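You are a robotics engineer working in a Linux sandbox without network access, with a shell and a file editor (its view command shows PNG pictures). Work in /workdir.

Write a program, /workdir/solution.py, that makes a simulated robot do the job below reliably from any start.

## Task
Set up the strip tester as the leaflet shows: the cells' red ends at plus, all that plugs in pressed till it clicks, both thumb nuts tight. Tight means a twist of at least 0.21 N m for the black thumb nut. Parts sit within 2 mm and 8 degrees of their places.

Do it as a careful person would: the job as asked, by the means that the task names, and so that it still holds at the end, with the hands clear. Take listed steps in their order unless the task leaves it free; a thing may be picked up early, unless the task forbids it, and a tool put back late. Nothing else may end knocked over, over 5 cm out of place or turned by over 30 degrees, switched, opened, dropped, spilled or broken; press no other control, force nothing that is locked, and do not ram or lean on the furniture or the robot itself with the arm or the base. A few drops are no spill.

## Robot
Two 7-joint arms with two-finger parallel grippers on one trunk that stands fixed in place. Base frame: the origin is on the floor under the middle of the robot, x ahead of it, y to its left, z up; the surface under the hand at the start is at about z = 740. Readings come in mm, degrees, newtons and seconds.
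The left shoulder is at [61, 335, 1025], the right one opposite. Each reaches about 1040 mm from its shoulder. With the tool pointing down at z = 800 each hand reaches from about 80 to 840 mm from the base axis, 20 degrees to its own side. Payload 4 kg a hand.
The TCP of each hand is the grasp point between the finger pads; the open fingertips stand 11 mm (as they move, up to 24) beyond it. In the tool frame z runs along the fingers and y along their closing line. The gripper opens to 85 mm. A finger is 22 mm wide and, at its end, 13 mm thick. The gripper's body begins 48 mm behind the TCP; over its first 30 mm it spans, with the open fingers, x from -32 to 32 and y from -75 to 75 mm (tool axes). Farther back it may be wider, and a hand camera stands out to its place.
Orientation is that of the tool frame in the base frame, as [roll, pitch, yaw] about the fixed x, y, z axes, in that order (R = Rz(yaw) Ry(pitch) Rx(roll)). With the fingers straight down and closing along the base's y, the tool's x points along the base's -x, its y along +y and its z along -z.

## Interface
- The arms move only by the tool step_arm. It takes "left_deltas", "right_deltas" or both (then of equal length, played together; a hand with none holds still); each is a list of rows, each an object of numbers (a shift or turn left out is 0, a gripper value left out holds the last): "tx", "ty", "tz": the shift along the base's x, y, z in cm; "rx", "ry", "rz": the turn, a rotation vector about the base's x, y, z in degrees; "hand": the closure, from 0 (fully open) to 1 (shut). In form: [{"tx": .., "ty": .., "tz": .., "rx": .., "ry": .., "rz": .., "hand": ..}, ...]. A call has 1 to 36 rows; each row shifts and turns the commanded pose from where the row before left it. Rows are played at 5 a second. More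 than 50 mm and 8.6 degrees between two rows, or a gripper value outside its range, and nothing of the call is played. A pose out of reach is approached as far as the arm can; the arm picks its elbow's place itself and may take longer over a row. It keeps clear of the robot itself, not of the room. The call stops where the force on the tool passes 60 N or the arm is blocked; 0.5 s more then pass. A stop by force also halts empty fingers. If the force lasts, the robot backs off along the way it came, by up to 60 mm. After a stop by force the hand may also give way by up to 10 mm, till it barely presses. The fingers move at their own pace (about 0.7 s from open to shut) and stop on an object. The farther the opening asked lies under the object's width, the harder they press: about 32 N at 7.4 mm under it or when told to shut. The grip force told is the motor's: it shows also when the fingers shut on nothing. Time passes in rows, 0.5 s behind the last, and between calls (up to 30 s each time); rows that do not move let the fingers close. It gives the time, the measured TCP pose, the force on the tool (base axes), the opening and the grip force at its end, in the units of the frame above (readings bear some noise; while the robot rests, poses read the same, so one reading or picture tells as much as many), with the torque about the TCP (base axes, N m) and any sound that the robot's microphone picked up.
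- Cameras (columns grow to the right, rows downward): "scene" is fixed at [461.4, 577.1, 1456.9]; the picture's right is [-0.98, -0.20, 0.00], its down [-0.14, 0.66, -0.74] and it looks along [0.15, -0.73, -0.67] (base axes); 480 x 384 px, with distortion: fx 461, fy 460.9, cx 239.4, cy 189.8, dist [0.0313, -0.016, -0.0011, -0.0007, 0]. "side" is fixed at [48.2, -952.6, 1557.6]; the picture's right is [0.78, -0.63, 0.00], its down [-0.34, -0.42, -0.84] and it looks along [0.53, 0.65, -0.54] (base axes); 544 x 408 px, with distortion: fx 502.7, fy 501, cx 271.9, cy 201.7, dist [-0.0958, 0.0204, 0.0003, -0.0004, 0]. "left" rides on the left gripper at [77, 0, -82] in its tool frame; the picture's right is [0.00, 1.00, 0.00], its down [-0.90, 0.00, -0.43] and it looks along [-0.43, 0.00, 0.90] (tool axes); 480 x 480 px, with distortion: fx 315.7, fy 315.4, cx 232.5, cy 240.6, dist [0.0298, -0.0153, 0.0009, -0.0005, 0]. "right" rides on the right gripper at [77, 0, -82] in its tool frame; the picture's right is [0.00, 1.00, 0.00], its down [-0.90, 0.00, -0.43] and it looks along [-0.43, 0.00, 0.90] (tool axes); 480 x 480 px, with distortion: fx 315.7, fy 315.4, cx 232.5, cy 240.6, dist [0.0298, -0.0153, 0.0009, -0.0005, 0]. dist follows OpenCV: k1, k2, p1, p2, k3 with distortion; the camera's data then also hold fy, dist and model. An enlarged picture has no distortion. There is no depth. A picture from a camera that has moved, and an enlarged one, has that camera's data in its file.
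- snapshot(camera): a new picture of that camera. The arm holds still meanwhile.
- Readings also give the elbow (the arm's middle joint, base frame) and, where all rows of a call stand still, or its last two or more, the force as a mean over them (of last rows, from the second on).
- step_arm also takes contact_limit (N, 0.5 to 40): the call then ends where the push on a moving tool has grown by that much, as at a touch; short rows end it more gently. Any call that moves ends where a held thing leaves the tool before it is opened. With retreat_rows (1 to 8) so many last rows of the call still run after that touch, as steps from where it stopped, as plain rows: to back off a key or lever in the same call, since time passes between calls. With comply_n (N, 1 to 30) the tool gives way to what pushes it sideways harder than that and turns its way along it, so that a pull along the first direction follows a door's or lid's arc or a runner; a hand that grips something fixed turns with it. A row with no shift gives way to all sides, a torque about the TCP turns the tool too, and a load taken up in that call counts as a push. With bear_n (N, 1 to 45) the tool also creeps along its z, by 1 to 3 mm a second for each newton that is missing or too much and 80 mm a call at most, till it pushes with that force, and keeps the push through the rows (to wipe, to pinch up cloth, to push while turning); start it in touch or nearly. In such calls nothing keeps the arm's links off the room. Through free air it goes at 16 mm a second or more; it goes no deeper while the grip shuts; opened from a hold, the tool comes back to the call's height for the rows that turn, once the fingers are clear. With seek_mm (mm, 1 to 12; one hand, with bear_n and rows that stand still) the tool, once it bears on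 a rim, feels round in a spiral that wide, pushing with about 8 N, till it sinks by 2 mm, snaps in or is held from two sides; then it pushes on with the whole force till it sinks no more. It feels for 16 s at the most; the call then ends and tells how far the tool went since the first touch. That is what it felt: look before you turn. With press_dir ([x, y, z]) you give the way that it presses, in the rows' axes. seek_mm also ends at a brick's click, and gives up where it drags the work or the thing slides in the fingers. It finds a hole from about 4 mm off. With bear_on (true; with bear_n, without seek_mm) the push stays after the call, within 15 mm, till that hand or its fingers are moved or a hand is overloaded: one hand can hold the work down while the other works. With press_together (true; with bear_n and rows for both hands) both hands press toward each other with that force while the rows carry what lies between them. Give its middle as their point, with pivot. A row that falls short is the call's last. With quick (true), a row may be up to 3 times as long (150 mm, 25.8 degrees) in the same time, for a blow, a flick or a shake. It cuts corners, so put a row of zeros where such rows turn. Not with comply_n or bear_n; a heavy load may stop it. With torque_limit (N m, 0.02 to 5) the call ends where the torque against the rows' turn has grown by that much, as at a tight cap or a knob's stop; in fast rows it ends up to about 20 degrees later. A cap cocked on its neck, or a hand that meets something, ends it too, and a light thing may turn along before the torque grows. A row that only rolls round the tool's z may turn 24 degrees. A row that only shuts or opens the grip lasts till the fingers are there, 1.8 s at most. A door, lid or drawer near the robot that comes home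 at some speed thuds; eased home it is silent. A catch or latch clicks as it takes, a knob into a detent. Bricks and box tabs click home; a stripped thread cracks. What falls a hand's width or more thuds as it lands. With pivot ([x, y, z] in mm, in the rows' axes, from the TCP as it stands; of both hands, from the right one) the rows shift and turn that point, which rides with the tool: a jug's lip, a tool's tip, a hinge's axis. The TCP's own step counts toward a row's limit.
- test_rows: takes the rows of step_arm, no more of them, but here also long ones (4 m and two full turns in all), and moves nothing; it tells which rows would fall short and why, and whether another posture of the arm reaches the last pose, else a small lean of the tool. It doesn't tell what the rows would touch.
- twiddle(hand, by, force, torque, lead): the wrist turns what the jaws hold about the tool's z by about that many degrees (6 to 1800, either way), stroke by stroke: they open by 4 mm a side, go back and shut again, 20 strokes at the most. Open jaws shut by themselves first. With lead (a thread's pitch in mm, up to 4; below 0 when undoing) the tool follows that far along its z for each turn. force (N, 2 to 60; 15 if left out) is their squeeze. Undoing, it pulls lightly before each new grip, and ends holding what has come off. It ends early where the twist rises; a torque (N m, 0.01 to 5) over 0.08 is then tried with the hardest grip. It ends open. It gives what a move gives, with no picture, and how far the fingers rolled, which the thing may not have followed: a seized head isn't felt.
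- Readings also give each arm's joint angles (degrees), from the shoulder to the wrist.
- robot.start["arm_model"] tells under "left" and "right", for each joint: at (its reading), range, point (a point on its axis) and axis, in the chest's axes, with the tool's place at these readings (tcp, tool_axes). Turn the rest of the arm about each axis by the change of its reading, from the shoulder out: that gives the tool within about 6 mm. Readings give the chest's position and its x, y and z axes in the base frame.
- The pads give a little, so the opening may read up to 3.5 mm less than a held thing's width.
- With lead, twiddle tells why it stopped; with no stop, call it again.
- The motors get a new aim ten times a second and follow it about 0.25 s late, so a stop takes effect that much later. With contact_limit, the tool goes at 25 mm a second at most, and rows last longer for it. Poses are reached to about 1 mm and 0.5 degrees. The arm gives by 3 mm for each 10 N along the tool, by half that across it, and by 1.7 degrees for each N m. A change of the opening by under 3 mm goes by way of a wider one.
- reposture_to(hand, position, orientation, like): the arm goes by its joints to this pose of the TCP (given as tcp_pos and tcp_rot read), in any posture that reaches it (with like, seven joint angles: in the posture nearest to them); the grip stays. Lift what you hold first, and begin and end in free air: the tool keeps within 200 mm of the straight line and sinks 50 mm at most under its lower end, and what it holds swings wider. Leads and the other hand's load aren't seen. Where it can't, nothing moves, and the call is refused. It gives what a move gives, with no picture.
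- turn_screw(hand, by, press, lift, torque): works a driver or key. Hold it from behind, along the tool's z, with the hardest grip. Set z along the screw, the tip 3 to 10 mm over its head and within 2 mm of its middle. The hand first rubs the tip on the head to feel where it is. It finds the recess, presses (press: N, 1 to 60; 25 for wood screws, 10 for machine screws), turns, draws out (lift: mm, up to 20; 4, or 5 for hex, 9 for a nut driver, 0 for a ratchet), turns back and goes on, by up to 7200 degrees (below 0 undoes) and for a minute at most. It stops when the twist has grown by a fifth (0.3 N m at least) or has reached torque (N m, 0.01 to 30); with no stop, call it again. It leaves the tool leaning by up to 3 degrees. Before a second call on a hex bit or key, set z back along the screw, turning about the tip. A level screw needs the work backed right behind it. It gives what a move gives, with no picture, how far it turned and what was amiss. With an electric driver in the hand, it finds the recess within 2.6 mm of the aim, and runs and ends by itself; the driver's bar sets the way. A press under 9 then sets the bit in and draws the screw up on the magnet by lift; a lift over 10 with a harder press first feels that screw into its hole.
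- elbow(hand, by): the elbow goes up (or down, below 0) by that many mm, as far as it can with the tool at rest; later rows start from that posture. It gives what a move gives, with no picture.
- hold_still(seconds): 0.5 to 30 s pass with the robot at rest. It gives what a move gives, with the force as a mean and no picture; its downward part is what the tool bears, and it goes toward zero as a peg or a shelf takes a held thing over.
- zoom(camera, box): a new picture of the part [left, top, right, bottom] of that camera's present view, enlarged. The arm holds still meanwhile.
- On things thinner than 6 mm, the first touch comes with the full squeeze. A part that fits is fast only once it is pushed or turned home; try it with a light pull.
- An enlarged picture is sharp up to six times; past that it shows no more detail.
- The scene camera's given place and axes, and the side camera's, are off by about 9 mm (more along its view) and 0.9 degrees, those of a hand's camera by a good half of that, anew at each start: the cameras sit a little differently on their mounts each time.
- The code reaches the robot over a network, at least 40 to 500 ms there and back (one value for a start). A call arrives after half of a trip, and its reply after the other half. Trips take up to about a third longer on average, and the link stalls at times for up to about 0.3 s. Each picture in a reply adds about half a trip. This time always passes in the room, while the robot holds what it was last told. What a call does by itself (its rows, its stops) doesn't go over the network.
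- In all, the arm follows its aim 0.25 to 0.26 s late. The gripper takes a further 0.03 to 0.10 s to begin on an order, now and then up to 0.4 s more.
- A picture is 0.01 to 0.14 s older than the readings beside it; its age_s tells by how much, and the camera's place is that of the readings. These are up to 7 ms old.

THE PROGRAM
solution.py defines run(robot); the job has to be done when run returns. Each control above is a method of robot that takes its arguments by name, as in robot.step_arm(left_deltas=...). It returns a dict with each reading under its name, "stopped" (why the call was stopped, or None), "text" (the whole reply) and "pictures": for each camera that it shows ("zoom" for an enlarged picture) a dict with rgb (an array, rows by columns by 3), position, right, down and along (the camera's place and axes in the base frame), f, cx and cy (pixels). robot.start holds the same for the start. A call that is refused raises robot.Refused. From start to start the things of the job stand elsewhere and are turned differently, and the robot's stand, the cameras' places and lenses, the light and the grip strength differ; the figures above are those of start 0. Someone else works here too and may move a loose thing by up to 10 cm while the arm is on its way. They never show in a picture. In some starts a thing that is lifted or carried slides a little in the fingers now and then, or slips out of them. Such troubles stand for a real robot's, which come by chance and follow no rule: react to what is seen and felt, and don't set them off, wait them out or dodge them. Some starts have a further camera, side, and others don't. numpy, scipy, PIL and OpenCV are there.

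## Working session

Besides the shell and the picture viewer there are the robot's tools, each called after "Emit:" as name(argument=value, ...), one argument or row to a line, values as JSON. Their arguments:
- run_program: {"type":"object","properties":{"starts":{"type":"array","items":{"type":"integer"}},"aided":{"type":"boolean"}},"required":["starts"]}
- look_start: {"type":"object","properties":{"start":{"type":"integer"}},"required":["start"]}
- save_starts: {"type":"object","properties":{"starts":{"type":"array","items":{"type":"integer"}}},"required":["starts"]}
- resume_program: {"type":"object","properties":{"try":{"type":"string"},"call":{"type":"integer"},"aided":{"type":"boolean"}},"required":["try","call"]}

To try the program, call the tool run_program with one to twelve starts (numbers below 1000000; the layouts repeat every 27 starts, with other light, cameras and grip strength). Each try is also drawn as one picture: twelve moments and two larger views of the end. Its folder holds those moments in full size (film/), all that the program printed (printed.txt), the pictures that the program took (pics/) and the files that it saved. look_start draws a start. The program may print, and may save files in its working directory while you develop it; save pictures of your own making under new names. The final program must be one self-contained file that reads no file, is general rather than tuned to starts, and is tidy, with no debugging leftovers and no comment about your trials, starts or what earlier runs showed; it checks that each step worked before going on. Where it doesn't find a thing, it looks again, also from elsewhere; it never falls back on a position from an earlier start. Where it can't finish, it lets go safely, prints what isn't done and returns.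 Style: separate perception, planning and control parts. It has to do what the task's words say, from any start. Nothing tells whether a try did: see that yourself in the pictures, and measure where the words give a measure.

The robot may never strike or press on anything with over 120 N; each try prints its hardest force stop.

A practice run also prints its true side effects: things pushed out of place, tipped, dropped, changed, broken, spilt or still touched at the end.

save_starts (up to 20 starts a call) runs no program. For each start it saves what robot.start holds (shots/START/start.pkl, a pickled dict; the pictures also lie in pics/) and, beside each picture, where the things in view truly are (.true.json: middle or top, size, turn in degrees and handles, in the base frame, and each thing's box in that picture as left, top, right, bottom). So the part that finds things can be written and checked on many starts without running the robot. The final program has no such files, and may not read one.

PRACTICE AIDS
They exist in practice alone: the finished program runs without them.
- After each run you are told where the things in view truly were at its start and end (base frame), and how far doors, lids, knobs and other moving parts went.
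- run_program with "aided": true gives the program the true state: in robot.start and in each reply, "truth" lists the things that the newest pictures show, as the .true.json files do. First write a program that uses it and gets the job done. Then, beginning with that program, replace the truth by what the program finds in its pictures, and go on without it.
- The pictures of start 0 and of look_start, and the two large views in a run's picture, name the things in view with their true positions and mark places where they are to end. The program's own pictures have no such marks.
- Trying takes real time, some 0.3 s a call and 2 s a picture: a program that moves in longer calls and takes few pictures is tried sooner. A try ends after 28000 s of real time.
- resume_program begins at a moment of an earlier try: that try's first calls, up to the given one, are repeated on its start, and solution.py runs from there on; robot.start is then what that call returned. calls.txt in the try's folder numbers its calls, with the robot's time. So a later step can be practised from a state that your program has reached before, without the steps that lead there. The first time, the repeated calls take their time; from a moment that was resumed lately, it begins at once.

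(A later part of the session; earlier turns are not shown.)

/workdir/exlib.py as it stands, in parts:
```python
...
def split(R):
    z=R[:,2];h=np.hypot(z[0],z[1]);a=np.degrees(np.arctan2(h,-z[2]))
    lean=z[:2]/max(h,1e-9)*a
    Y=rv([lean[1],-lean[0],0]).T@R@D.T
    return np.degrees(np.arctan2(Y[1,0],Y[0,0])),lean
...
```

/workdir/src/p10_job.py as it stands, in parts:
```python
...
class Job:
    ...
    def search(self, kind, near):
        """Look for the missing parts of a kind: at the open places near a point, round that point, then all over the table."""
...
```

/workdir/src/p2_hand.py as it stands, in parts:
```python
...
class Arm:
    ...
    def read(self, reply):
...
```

```bash
cd /workdir; cat src/p2_hand.py; cat src/x_debug.py; cat sub.py; cat t_ih.py; cat rl.py
```

```text
# ======================================================================================
# The robot's hand and arms
# ======================================================================================

TOOL_DOWN = np.diag([-1.0, 1.0, -1.0])
CAMERA_MOUNT = Pose([77.0, 0.0, -81.5], about_z(90) @ turn([-25.44, 0, 0]))
PICTURE_SIZE = 480
FULL_OPENING = 85.0
PAD_HALF_WIDTH = 11.0


def fingertip(opening):
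    """How far the fingertips stand beyond the TCP at this opening."""
    return np.sqrt(57.1 ** 2 - (opening / 2 - 4.9) ** 2) - 32.5


# Boxes in the tool frame, as ranges of x, y and z, that enclose the gripper's body, the wrist and the camera.
HAND_BOXES = [((-32, 32), (-40, 40), (-80, -49)), ((-38, 38), (-44, 44), (-150, -80)), ((-46, 46), (-46, 46), (-350, -135)),
              ((62, 100), (-15, 15), (-135, -78)), ((-54, 78), (-47, 47), (-168, -135)), ((-54, 62), (-40, 40), (-135, -82))]


def finger_boxes(opening, held=None):
    """Boxes that enclose the fingers. With held, they cover all positions between that width and the opening."""
    inner, outer = (opening if held is None else held) / 2, opening / 2
    tip, back, knuckle = fingertip(2 * inner), fingertip(opening), outer + 33
    finger = [((-11, 11), (inner, outer + 7.5), (back - 38, tip)),
              ((-8, 8), (inner, outer + 13), (back - 38, tip - 3)),
              ((-14, 14), (inner, outer + 18), (back - 58, tip - 35)),
              ((-11, 11), (inner, knuckle), (back - 62, tip - 41)),
              ((-20, 20), (inner, outer + 16), (-90, tip - 41)),
              ((-14, 14), (30, (2 * knuckle + 70) / 3), (-70, tip - 52)),
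              ((-14, 14), (30, (knuckle + 140) / 3), (-80, tip - 66)),
              ((-14, 14), (30, 70), (-100, tip - 80))]
    return finger + [(x, (-y[1], -y[0]), z) for x, y, z in finger]


@functools.lru_cache(maxsize=None)
def hand_points(opening, held=None):
    """Points on the hand's surface in the tool frame, and how much room each needs round it to cover the gaps."""
    boxes = np.array(HAND_BOXES + finger_boxes(opening, held), float)
    centres, halves = boxes.mean(2), np.ptp(boxes, axis=2) / 2
    points, pads = [], []
    for centre, half in zip(centres, halves):
        spacing = 3.7 if centre[2] + half[2] > 0 else 12.0 if centre[2] > -110 else 20.0
        grid = np.array(list(itertools.product(*[np.linspace(-1, 1, int(2 * h / spacing) + 2) for h in half])))
        skin = centre + half * grid[np.abs(grid).max(1) == 1]
        skin = skin[~(np.abs(skin[:, None] - centres) < halves - 0.1).all(2).any(1)]
        points.append(skin)
        pads.append(np.full(len(skin), 0.0 if spacing < 4 else spacing / 2))
    return np.vstack(points), np.concatenate(pads)


def tool_axes(yaw, lean=(0.0, 0.0)):
    """Tool orientation from a yaw and from the degrees that the fingers lean toward +x and +y."""
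    return turn([lean[1], -lean[0], 0]) @ about_z(yaw) @ TOOL_DOWN


def yaw_and_lean(R):
    lean = unit(R[:2, 2]) * angle_between(R[:, 2], -UP)
    return Pose(R=turn([lean[1], -lean[0], 0]).T @ R @ TOOL_DOWN).heading, lean


def in_rows(path, stride=46.0, swing=8.2):
    """The poses after the first, with more put between them where one row would be too long."""
    poses = []
    for a, b in zip(path, path[1:]):
        step = np.r_[b.p - a.p, turn_vector(b.R @ a.R.T)]
        count = int(max(np.linalg.norm(step[:3]) / stride, np.linalg.norm(step[3:]) / swing)) + 1
        poses += [a.nudged(step * k / count) for k in range(1, count + 1)]
    return poses


class Arm:
    """What one arm can reach, and its latest readings. shunned lists tool poses at which it has failed."""

    LONGEST, SHORTEST = 727.0, 275.0
    HOME_JOINTS = [-23, 14, 0, 100, 0, 70, 133]

    def __init__(self, name, start):
        self.name = name
        self.side = 1.0 if name == "left" else -1.0
        model = start["arm_model"][name]
        joints = np.array(model["point"])
        self.shoulder = joints[1] + start["chest position"]
        self.upper = np.linalg.norm(joints[3] - joints[1])
        self.fore = np.linalg.norm(joints[5] - joints[3])
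        self.hand = np.linalg.norm(model["tcp"] - joints[5])
        self.camera_offset = np.zeros(3)
        self.camera = CAMERA_MOUNT
        lens = start["pictures"][name]
        self.focal, self.principal = lens["f"], np.array([lens["cx"], lens["cy"]])
        self.white = None
        self.shunned = []
        self.home = Pose([380, self.side * 470, 1030], tool_axes(self.side * 70))
        self.read(start)
        self.aim = self.pose

    def read(self, reply):
        def value(key):
            return np.array(reply[f"{self.name}_{key}"], float)

        self.pose = Pose(value("tcp_pos"), Rotation.from_euler("xyz", value("tcp_rot"), degrees=True).as_matrix())
        self.opening = float(value("gripper_width"))
        self.squeeze = float(value("grip_force"))
        self.force, self.torque = value("contact_force"), value("wrist_torque")
        self.joints, self.elbow = value("joint angles"), value("elbow")

    @property
    def give(self):
        """How far the force on the tool has pushed it from where it is told to be."""
        return 0.15 * (self.force + self.pose.R[:, 2] * (self.force @ self.pose.R[:, 2]))

    def settle(self, aim):
        """Update where the tool is told to be, from the last row's pose if the rows ran to their end."""
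        felt = self.pose.shifted(-self.give * (np.linalg.norm(self.force) > 3))
        if aim is None or np.linalg.norm(aim.p - felt.p) > 3 or np.linalg.norm(turn_vector(aim.R @ felt.R.T)) > 1.5:
            self.aim = felt
        else:
            self.aim = aim.nudged(0.4 * np.r_[felt.p - aim.p, turn_vector(felt.R @ aim.R.T)])

    @property
    def swivel(self):
        """Degrees that the elbow stands turned away from its highest place."""
        along = unit(self.wrist(self.pose))
        elbow = self.elbow - self.shoulder
        return angle_between(elbow - (elbow @ along) * along, UP - along[2] * along)

    def wrist(self, pose):
        """The wrist's place, seen from the shoulder."""
        return pose.p - self.hand * pose.R[..., 2] - self.shoulder

    @property
    def twisted(self):
        """Whether the wrist has flipped over or the elbow has sunk, so that plans for the usual posture don't hold."""
        return self.joints[5] < 0 or self.swivel > 70

    def posture(self, pose):
        """At tool poses, with the elbow up: shoulder-to-wrist distance, wrist bend and wrist roll.

        Also gives the part of the bend that lies in the arm's plane; the wrist flips over where that passes zero.
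        """
        line = self.wrist(pose)
        stretch = np.linalg.norm(line, axis=-1, keepdims=True)
        along = line / stretch
        above = unit(UP - along[..., 2:] * along)
        cosine = np.clip((self.fore ** 2 + stretch ** 2 - self.upper ** 2) / (2 * self.fore * stretch), -1, 1)
        sine = np.sqrt(1 - cosine ** 2)
        x, y, z = np.einsum("...i,...ij->j...", along * cosine - above * sine, pose.R)
        inward = -((along * sine + above * cosine) * pose.R[..., 2]).sum(-1)
        return stretch[..., 0], *np.degrees([np.arccos(np.clip(z, -1, 1)), -self.side * np.arctan2(y, x), np.arctan2(inward, z)])

    def strain(self, pose):
        """How awkward tool poses are for this arm: 0 is easy, infinity is out of reach."""
        stretch, bend, roll, crook = self.posture(pose)
        across = -self.side * (self.wrist(pose) + self.shoulder)[..., 1]
        possible = ((self.SHORTEST < stretch) & (stretch < self.LONGEST + 3) & (3 < crook) & (bend < 110)
                    & (np.abs(roll) < 165) & (across < 260))
        excess = [(stretch - 700) / 22, (340 - stretch) / 50, (28 - crook) / 10, (bend - 100) / 10,
                  (np.abs(roll) - 125) / 30, (across - 80) / 100]
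        dislike = sum(np.clip(9 - np.linalg.norm(pose.p - other.p, axis=-1) / 20
                              - 12 * np.linalg.norm(pose.R - other.R, axis=(-2, -1)), 0, 6) for other in self.shunned)
        return np.where(possible, np.sum(np.maximum(excess, 0) ** 2, axis=0) + dislike, np.inf)

    def eased(self, pose, pivot):
        """Tool poses, tipped about a level axis through a point as far as is needed to reach them, and by how much."""
        tipped = 0.0
        for _ in range(3):
            line = self.wrist(pose)
            axis = unit(np.cross(line, UP))
            gain = -(np.cross(axis, line + self.shoulder - pivot) * unit(line)).sum(-1)
            angle = np.degrees(np.maximum(np.linalg.norm(line, axis=-1) - (self.LONGEST - 3), 0) / np.maximum(gain, 100))
            pose = pose.swung(Rotation.from_rotvec(axis * angle[..., None], degrees=True).as_matrix(), pivot)
            tipped = tipped + angle
        return pose, tipped

    def drawn_in(self, pose):
        """The pose, moved level toward the shoulder as far as is needed to reach it."""
        line = self.wrist(pose)
        room = np.sqrt(max((self.LONGEST + 2) ** 2 - line[2] ** 2, 0.0))
        return pose.shifted(-unit(line * [1, 1, 0]) * max(np.linalg.norm(line[:2]) - room, 0.0))

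    def glide(self, start, goal, roll):
        """Poses from start to goal, turning the way round that the wrist's range allows.

        roll is the wrist's roll at the start. Also gives the roll at the goal.
        """
        (yaw0, lean0), (yaw1, lean1) = yaw_and_lean(start.R), yaw_and_lean(goal.R)

        def between(swing, shares):
            return [Pose(start.p + t * (goal.p - start.p), tool_axes(yaw0 + t * swing, lean0 + t * (lean1 - lean0)))
                    for t in shares]

        swing = wrap(yaw1 - yaw0)
        rolls = self.posture(Pose.stack(between(swing, np.linspace(0, 1, 9))))[2]
        end = roll + wrap(rolls[0] - roll) + wrap(np.diff(rolls)).sum()
        swing -= self.side * 360 * round((rolls[-1] - end) / 360)
        turning = abs(swing) + np.linalg.norm(lean1 - lean0)
        count = int(max(np.linalg.norm(goal.p - start.p) / 42, turning / 8)) + 1
        return between(swing, np.arange(1, count + 1) / count), rolls[-1]

    def legs(self, corners):
        """The ways from where the tool is to each corner in turn, kept within reach."""
        legs, start, roll = [], self.aim, self.joints[6]
        for corner in corners:
            poses, roll = self.glide(start, corner, roll)
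            legs.append([start, *map(self.drawn_in, poses)])
            start = legs[-1][-1]
        return legs
import resource,pickle,time,traceback,sys
np.set_printoptions(suppress=True,precision=1,linewidth=250,floatmode='fixed')
class D:
    f=None;cap=2100;over=False;t=0.;hunts=[];plans=[];views=[];fits=[];depth=0;job=None;truth=None
def P(*a):
    if D.f: print(f'{D.t:6.1f}'+' '*D.depth,*a,file=D.f,flush=True)
def ps(p): y,l=yaw_and_lean(p.R);return f'{p.p} y{y:.0f} l{l.round().astype(int)}'
def dv(a,b,R=np.eye(3)): return f'{(a.p-b.p)@R}{turn_vector(a.R@b.R.T)@R}'
def desc(x):
    if isinstance(x,Arm):return x.name[0].upper()
    if isinstance(x,Part):return f'<{x.kind.name} {x.centre} t{x.pose.tilt:.0f} h{x.pose.heading:.0f} s{x.score:.2f}>'
    if isinstance(x,Kind):return x.name
    if isinstance(x,Move):return f'<move {x.cost:.1f} {desc(x.arm)} {desc(x.part)} pick {ps(x.pick)} w{x.width:.0f} to {x.goal and x.goal.p} {"fit" if x.fitting else "STAGE"}>'
    if isinstance(x,Pose):return f'{x.p}'
    if isinstance(x,(tuple,)):return ' '.join(map(desc,x))
    if isinstance(x,(list,set,dict)):return f'[{len(x)}]'
    return str(x)
def trace(cls,name):
    f=getattr(cls,name)
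    def g(self,*a,**k):
        P(name.upper(),*map(desc,a));D.depth+=1
        try: r=f(self,*a,**k)
        finally: D.depth-=1
        if r is not None or name=='take':P(name,'->',desc(r))
        return r
    setattr(cls,name,g)
for _n in('survey','search','take','insert','set_down','fit','press','tighten','scan','examine','verify','audit','park'): trace(Job,_n)
_call=Rig.call
def call(self,control,**k):
    r=_call(self,control,**k);D.t=r['t'];D.r=r
    if D.t>D.cap and not D.over: D.over=True;raise Trouble('practice time cap')
    if control!='step_arm':P(control.upper(),[a.joints for a in self.arms if a.name==k.get('hand')],r['stopped'])
    return r
Rig.call=call
_follow=Rig.follow
def follow(self,arm,poses,opening=None,**k):
    n=len(self.sounds);last=([arm.aim]+[p for p in poses if isinstance(p,Pose)])[-1];r=_follow(self,arm,poses,opening,**k)
    st=(r or '').replace("the force on the tool changed by as much as was asked; the commanded pose now lies on the row's line, as far along as the tool got",'TOUCH')[:110]
    P('.',sys._getframe(1).f_code.co_name,desc(arm),len(poses),ps(arm.pose),'e',arm.pose.p-last.p,f'{arm.pose.gap(last)[1]:.1f}','F',arm.force,'T',(100*arm.torque).round().astype(int),f'w{arm.opening:.1f}/{arm.squeeze:.0f} sw{arm.swivel:.0f}',*[','.join(f'{j:.0f}' for j in arm.joints)]*(sys._getframe(1).f_code.co_name in('travel','glide')),*[f'{a}={b}' for a,b in k.items() if a!='press_dir'],'STOP:'*bool(r)+st,*['HEARD:'+s for s in self.sounds[n:]])
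    return r
Rig.follow=follow
_picture=Rig.picture
def picture(self,arm,*a):
    v=_picture(self,arm,*a);v.n=len(D.views)
    D.views.append(dict(jpg=cv2.imencode('.jpg',v.rgb,[cv2.IMWRITE_JPEG_QUALITY,96,cv2.IMWRITE_JPEG_SAMPLING_FACTOR,cv2.IMWRITE_JPEG_SAMPLING_FACTOR_444])[1],told=(v.told.p,v.told.R),f=v.focal[0],c=v.centre,arm=arm.name,reading=(arm.pose.p,arm.pose.R),w=arm.opening,t=D.t,by=sys._getframe(1).f_code.co_name));return v
Rig.picture=picture
_refit=refit
def refit(part,views,blockers,spread,reaches,axes=np.eye(3)):
    r=_refit(part,views,blockers,spread,reaches,axes);by=sys._getframe(1).f_code.co_name
    if by!='settle':
        P('~',by,part.kind.name,f'v{views[0].n}',f's{r.score:.2f} c{colour_fit(r,views):.2f}',f'{(r.centre-part.centre)@axes}{turn_vector(r.pose.R@part.pose.R.T)@axes}')
        D.fits.append(dict(v=[v.n for v in views],kind=part.kind.name,a=(part.pose.p,part.pose.R),b=(r.pose.p,r.pose.R),s=r.score,by=by,step=sys._getframe(2).f_code.co_name))
    return r
_sih=seen_in_hand
def seen_in_hand(held,view):
    r=_sih(held,view);a,b=view.tool@held.pose,view.tool@r.pose;kind=held.kind
    P('~ inhand',kind.name,f'v{view.n} s{r.score:.2f}',f'{r.centre-held.centre}{turn_vector(r.pose.R@held.pose.R.T)}')
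    D.fits.append(dict(v=[view.n],kind=kind.name,a=(a.p,a.R),b=(b.p,b.R),s=r.score,by='inhand',step='bring'));return r
def snap(b): return dict(T=(b.tester.pose.p,b.tester.pose.R),clutter=cv2.imencode('.png',b.clutter.astype('u2'))[1],extent=b.extent,**{k:[(p.kind.name,p.pose.p,p.pose.R) for p in getattr(b,k)] for k in('fixtures','loose','fitted')})
_lik=likeliest
def likeliest(kind,views,centre,reach,ground,known,guesses=()):
    t=time.process_time();r=_lik(kind,views,centre,reach,ground,known,guesses);P(f'hunt#{len(D.hunts)} v{views[0].n if views else -1}+{len(views)} r{reach} {time.process_time()-t:.0f}s',*map(desc,r[:3]))
    D.hunts.append(dict(kind=kind.name,v=[v.n for v in views],centre=centre,reach=reach,bench=snap(D.job.bench),guesses=[(g.p,g.R) for g in guesses],found=[(p.pose.p,p.pose.R,p.score) for p in r]));return r
_best=best_move
def best_move(*a):
    t=time.process_time();r=_best(*a);P(f'plan#{len(D.plans)} {time.process_time()-t:.1f}s');D.plans.append(dict(bench=snap(a[0]),kind=a[2][0].kind.name,goals=[(g.p,g.R) for g in a[3]]));return r
_find=find_parts
def find_parts(views,*a):
    t=time.process_time();r=_find(views,*a);P(f'find v{views[0].n}+{len(views)} {time.process_time()-t:.1f}s',*map(desc,r));return r
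_init=Job.__init__
def init(self,robot): _init(self,robot);D.job=self
Job.__init__=init
_do=Job.do
def do(self):
    try:_do(self)
    except Exception as e:
        if not isinstance(e,Trouble):P(traceback.format_exc());print(traceback.format_exc()[-700:])
        raise
Job.do=do
_run=run
def run(robot):
    D.f=open('log.txt','w')
    try: _run(robot)
    except Exception: P(traceback.format_exc());print(traceback.format_exc()[-700:])
    j=D.job;b=j.bench;print('fitted',b and len(b.fitted),'t',D.t,'MB',resource.getrusage(0).ru_maxrss>>10,'cpu',round(time.process_time()))
    pickle.dump(dict(views=D.views,fits=D.fits,hunts=D.hunts,plans=D.plans,arms={a.name:((a.camera.p,a.camera.R),a.camera_offset,a.white) for a in j.arms},bench=b and snap(b)),open('log.pkl','wb'))
def sub(f,*pairs):
    s=open(f).read()
    for a,b in zip(pairs[::2],pairs[1::2]):
        assert s.count(a)==1,(f,a,s.count(a))
        s=s.replace(a,b)
    open(f,'w').write(s)
def cut(f,a,b,new):
    s=open(f).read();i=s.index(a);j=s.index(b,i) if b else len(s)
    open(f,'w').write(s[:i]+new+s[j:])
exec(open('rl.py').read())
np.set_printoptions(precision=1,floatmode='fixed')
n=0;low=[]
for d in sorted(glob.glob('runs/02[0-9]*_start*')):
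    if not os.path.exists(d+'/log.pkl'): continue
    r=Run(d)
    for f in r.fits:
        if f['by']!='inhand': continue
        a,b=Pose(*f['a']),Pose(*f['b'])
        if a.gap(b)[0]<2.5 and a.gap(b)[1]<5: continue
        v=r.view(f['v'][0]);h=Held(BY[f['kind']],v.tool.inverse()@a);s=seen_in_hand(h,v);new=v.tool@s.pose;n+=1
        old=Held(h.kind,v.tool.inverse()@b)
        if np.linalg.norm(old.centre-s.centre)>1: print(d[14:],v.n,f['kind'],f"old {f['s']:.2f}",old.centre-h.centre,'new %.2f'%s.score,s.centre-h.centre,'%.0f'%s.pose.gap(h.pose)[1])
print(n)
exec(open('dev.py').read())
import sys
from truths import load
ST0=pickle.load(open('shots/0/start.pkl','rb'))
BY={k.name:k for k in [*[k for s in LEAFLET for k,_ in s],*HOLDERS]}
class Run:
    def __init__(s,d):
        d=d if os.path.exists(d) else sorted(glob.glob(f'runs/*_start{d}'))[-1];s.d=d
        L=s.L=pickle.load(open(d+'/log.pkl','rb'));s.arms={n:Arm(n,ST0) for n in('left','right')};s.fits=L['fits']
        for n,(c,o,w) in L['arms'].items(): a=s.arms[n];a.camera=Pose(*c);a.camera_offset=o;a.white=w
        if L['bench']:s.b=s.bench(L['bench'])
    def bench(s,B):
        b=Bench(Pose(*B['T']));b.clutter=cv2.imdecode(B['clutter'],-1).astype('f4');b.extent=B['extent']
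        for k in('fixtures','loose','fitted'): setattr(b,k,[Part(BY[n],Pose(p,R)) for n,p,R in B[k]])
        return b
    def hunt(s,n):
        h=s.L['hunts'][n];b=s.bench(h['bench']);V=[s.view(k) for k in h['v']]
        return likeliest(BY[h['kind']],V,h['centre'],h['reach'],b.ground(),b.solid,[Pose(*g) for g in h['guesses']]),V,b
    def hunt_pics(s,n,views=(0,2),size=300):
        h=s.L['hunts'][n];k=BY[h['kind']];V=[s.view(h['v'][i]) for i in views if i<len(h['v'])]
        if not h['found']: return [cv2.resize(v.rgb[:,:,::-1],(size,size),interpolation=cv2.INTER_AREA) for v in V]
        p=Part(k,Pose(*h['found'][0][:2]));return [crop(v,[p.placed],p.centre,k.shape.radius+20,size) for v in V]
    def view(s,n):
        l=s.L['views'][n];R=l['told'][1]
        v=View(dict(rgb=cv2.imdecode(l['jpg'],1),position=l['told'][0],right=R[:,0],down=R[:,1],along=R[:,2],f=l['f'],cx=l['c'][0],cy=l['c'][1]),s.arms[l['arm']])
        v.opening=l['w'];v.reading=Pose(*l['reading']);v.n=n;v.t=l['t'];return v
    def show(s,fits,out='v/a.png',cols=5,scale=.6):
        o=[];lab=[]
        for f in fits:
            v=s.view(f['v'][0]);o.append(overlay(v,[(BY[f['kind']].shape,Pose(*f['b']))]));lab.append(f"v{v.n} {f['by'][:7]} {f['s']:.2f}")
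        montage(o,out,cols,scale,lab)
```

```bash
cd /workdir; cat st_ins.py st_fit.py; ls runs | tail -40; cat ev.sh sh.sh
```

```text
import glob,re,sys,collections
import numpy as np
rows=[]
for d in sorted(glob.glob('runs/0[12]*_start*')):
    n=int(d[5:8])
    if n<int(sys.argv[1]): continue
    try: L=open(d+'/log.txt').read().splitlines()
    except: continue
    ih=[];cur=None
    for l in L:
        if ' TAKE ' in l: ih=[]
        m=re.search(r'~ inhand (.*) v(\d+) s([\d.]+) \[(.*?)\]\[(.*?)\]',l)
        if m: ih.append((int(m[2]),float(m[3]),np.array(m[4].split(),float),np.array(m[5].split(),float)))
        m=re.search(r' INSERT (\w) <(.*?) \[',l)
        if m: cur=dict(d=d[5:],t=float(l[:6]),kind=m[2],ih=list(ih),seek=None,low=[],pop=0,sw=0);ih=[]
        if cur:
            if 'HEARD:pop' in l: cur['pop']+=1
            m=re.search(r'\. (lower|seek) .*? e \[(.*?)\].*sw(\d+)',l)
            if m:
                if m[1]=='lower': cur['low'].append(np.array(m[2].split(),float));cur['sw']=int(m[3])
                else: cur['seek']=(np.array(m[2].split(),float),int(m[3]),'STOP' in l)
            m=re.search(r'insert -> (\w+)',l)
            if m: cur['ok']=m[1]=='True';rows.append(cur);cur=None
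C=collections.defaultdict(lambda:np.zeros(5,int))
for r in rows:
    if '216' in r['d']: continue
    C[r['kind']]+=[1,r['seek'] is not None,r['seek'] is not None and r['ok'],not r['ok'],r['pop']>0]
print('n seek seekok fail pop')
for k,v in C.items(): print(k,v)
if len(sys.argv)>2:
  for r in rows:
    if '216' in r['d']: continue
    big=[i for i in r['ih'] if np.linalg.norm(i[2])>1.8 or np.abs(i[3]).max()>3]
    if (sys.argv[2]=='s' and (r['seek'] or not r['ok'])) or (sys.argv[2]=='b' and big):
        print(r['d'][:3],r['d'][9:],int(r['t']),r['kind'][-6:],'OK' if r['ok'] else 'FAIL','pop'*r['pop'],' '.join(f"v{i[0]} {i[1]:.2f}({i[2][0]:.1f},{i[2][2]:.1f},{i[3][1]:.0f}d)" for i in r['ih']),'low',' '.join(f'{e[2]-3:.1f}' for e in r['low']),'sw',r['sw'],'seek' if r['seek'] else '',*(r['seek'] or []))
import glob,re,sys,pickle,collections
import numpy as np
np.set_printoptions(suppress=True,precision=1,linewidth=200,floatmode='fixed')
C=collections.defaultdict(list)
for d in sorted(glob.glob('runs/02[2-9]*_start*')):
    try: L=pickle.load(open(d+'/log.pkl','rb'))
    except: continue
    T=L['bench']['T'][0]
    for f in L['fits']:
        if f['by']=='sight' and f['step']=='inspect' and f['s']>.57:
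            e=f['b'][0]-f['a'][0]
            if f['kind']=='end stop': e[1]*=np.sign(f['a'][0][1]-T[1])
            C[f['kind']].append(e[:2])
for k,v in C.items():
    v=np.array(v);print(k,len(v),'mean',v.mean(0),'sd',v.std(0),'min',v.min(0),'max',v.max(0))
print(np.sort(np.array(C['end stop'])[:,1]));print(np.sort(np.array(C['sample strip'])[:,1]));print(np.sort(np.array(C['sample strip'])[:,0]))
017_start126
017_start132
018_start113
018_start122
019_start135
019_start136
019_start137
019_start142
020_start162
020_start173
020_start180
020_start183
020_start186
020_start188
021_start186
022_start166
023_start163
023_start170
023_start172
023_start177
023_start178
023_start179
023_start181
023_start182
023_start184
023_start185
023_start187
023_start189
024_start190
024_start192
024_start197
024_start198
024_start199
024_start201
024_start203
024_start204
024_start205
024_start206
024_start211
024_start216
#!/bin/bash
# ev.sh START t0 t1 [pattern]: events only
d=$(ls -d runs/*_start$1 | tail -1)
awk -v a=${2:-0} -v b=${3:-99999} '$1+0>=a && $1+0<=b' $d/log.txt | grep -E "${4:-DROP|STAGE|SEARCH|hunt|VERIFY|verify|PRESS|False|None|left the tool|Trace|Error|pop|thud}" | sed -E 's/ +/ /g; s/\[ /[/g; s/\.[0-9]( |\])/\1/g; s/probe |spacer |sample |press |thumb |end //g' | cut -c1-${5:-170}
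#!/bin/bash
# sh.sh run t0 t1
d=$(ls -d runs/*_start$1 | tail -1); [ -d "runs/$1" ] && d=runs/$1
awk -v a=$2 -v b=$3 '$1+0>=a && $1+0<=b' $d/log.txt | grep -v 'contact_limit=6 *$' | sed -E 's/stopped in row ([0-9]+) \((left|right) hand\):/r\1/; s/contact_limit/cl/; s/ +/ /g; s/\[ /[/g; s/\]\[[-0-9. ]*\] F/] F/' | cut -c1-${4:-190}
```

```bash
cd /workdir; cat > st_strip.py <<'E'
import glob,re,sys
import numpy as np
kind=sys.argv[1]
for d in sorted(glob.glob('runs/02*_start*'))+sorted(glob.glob('runs/019_start*')):
    try: L=open(d+'/log.txt').read().splitlines()
    except: continue
    cur=None;stops=[]
    for l in L:
        m=re.search(r'~ sight end stop v\d+ s([\d.]+) c[\d.]+ \[(.*?)\]\[(.*?)\]',l)
        if m: stops.append(m[2].split()[:2])
        if re.search(r' INSERT (\w) <'+kind,l): cur=[d[5:8]+d[14:],]
        elif cur is not None:
            m=re.search(r'\. (lower|seek|slide) .*? e \[(.*?)\].*F \[(.*?)\]',l)
            if m:
                e=np.array(m[2].split(),float);F=np.array(m[3].split(),float)
                if m[1]=='lower': cur.append(f'low {e[2]-3:.1f}/{F[2]:.0f}N')
                elif m[1]=='seek': cur.append(f'seek {e}')
            m=re.search(r'insert -> (\w+)',l)
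            if m: print(*cur,m[1], stops[-3::2] if kind=='sample' else '');cur=None
E
python3 st_strip.py sample; echo; python3 st_strip.py end | grep seek; python3 st_strip.py end | wc -l; python3 st_strip.py press
```

```text
020162 True [['0.0', '0.4'], ['-0.9', '-0.8']]
020173 True [['0.5', '0.3'], ['-0.6', '-0.3']]
020180 True [['-0.3', '1.4'], ['-0.5', '-0.8']]
020183 True [['-1.3', '-1.3'], ['-1.3', '1.2']]
020186 seek [ 3.1 -1.  -5.3] True [['-0.1', '0.2'], ['0.1', '-1.0']]
020188 True [['-0.1', '-0.5'], ['0.3', '0.6']]
022166 low -0.3/1N True [['-0.1', '0.6'], ['0.4', '-0.8']]
022166 low -0.4/3N True [['-0.1', '0.6'], ['0.4', '-0.8']]
023181 low -0.3/4N True [['-0.1', '0.6'], ['-0.5', '-0.4']]
023182 low -0.3/-0N True [['-0.3', '-0.6'], ['-0.2', '0.7']]
023185 low 0.4/1N True [['-0.9', '-0.9'], ['-0.3', '1.1']]
023187 low 0.1/1N True [['-0.3', '0.7'], ['-0.2', '-1.0']]
024190 low 0.2/3N True [['-0.7', '-0.8'], ['-0.7', '0.3']]
024192 low -0.2/3N True [['-0.9', '-0.8'], ['-0.9', '1.5']]
024197 low 1.0/0N True [['-1.0', '-1.8'], ['-0.5', '-0.1']]
024198 low -0.5/1N True [['0.5', '-1.1'], ['0.4', '0.3']]
024199 low -0.2/2N True [['-0.3', '-0.7'], ['0.1', '-1.2']]
024201 low 1.2/1N True [['-0.5', '-0.6'], ['0.1', '0.8']]
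024203 low 0.4/1N True [['0.5', '-0.2'], ['-0.0', '0.8']]
024204 low 0.1/2N True [['-1.8', '-0.5'], ['2.1', '-0.2']]
024205 low 0.5/0N True [['0.6', '1.7'], ['0.2', '-1.6']]
024206 low 3.0/1N low 2.8/1N low 3.0/0N low 2.5/2N True [['-0.2', '-2.0'], ['0.3', '0.6']]
024211 low 0.3/0N True [['0.2', '0.9'], ['-0.3', '-1.1']]
019136 True [['-0.1', '-0.5'], ['-0.6', '0.6']]
019137 True [['0.0', '-0.6'], ['0.2', '0.7']]
019142 True [['-0.8', '1.1'], ['0.7', '-1.1']]

020162 seek [ 0.8  0.9 -7.4] True 
020162 seek [ 1.2 -2.2 -9.1] True 
020180 seek [-0.9  2.8 -9.4] True 
020183 seek [-1.4  0.3 -8.8] True 
020186 seek [ 0.   0.1 -9.3] True 
023181 low 9.3/1N seek [-1.8  0.4 -9.5] True 
023182 low 10.4/0N seek [-0.4  0.1 -8.9] True 
024192 low 9.7/-0N seek [ -1.6  -1.2 -10.2] True 
024192 low 8.2/1N seek [-1.7  1.5 -8.2] True 
024197 low 9.5/0N seek [-1.9 -1.8 -9.5] True 
024201 low 9.4/1N seek [-0.1  0.6 -9.5] True 
024205 low 9.8/0N seek [ -0.3   2.4 -10. ] True 
024205 low 7.4/0N seek [ 0.1 -1.4 -8.3] True 
024206 low 9.3/-0N seek [-1.1 -2.6 -9.8] True 
024211 low 9.8/1N seek [ -2.   -2.2 -10.1] True 
019135 seek [ 0.5 -0.4 -7.1] False 
019135 seek [-1.8  1.7 -1.2] False 
019135 seek [ 0.2  3.4 -9.4] True 
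019136 seek [-1.1  0.5 -9.7] True 
019142 seek [-2.4  0.9 -8.7] True 
54
020162 seek [-1.   2.3 -0.4] False 
020162 seek [  4.1  -0.2 -12.7] False 
020162 seek [ 0.  -1.4  0. ] False 
020162 seek [  4.4   0.5 -11.9] False 
020162 seek [-0.6  2.9 -0.4] False 
020162 False 
020173 True 
020180 True 
020183 True 
020186 True 
020188 True 
022166 low -1.1/2N True 
023181 low 23.4/1N seek [ -0.6   3.  -23.8] True 
023182 low -0.4/-0N True 
023185 low 0.3/0N True 
023187 low 11.6/-2N True 
024190 low -0.6/1N True 
024192 low -0.7/-0N True 
024197 low 1.6/-0N True 
024198 low 7.1/-0N True 
024199 low -0.4/-1N True 
024201 low 22.7/0N seek [ -0.4  -3.6 -11.7] False 
024201 low 21.7/-1N seek [ -1.   -1.  -22.6] True 
024203 low 23.9/1N seek [  0.7   2.7 -24.2] True 
024204 low 1.6/-1N True 
024205 low -0.8/2N True 
024206 low 4.7/1N False 
024206 low 3.8/0N False 
024211 low 0.9/2N True 
019136 True 
019137 True 
019142 seek [-4.8 -0.1 -5.7] False 
019142 True 
```

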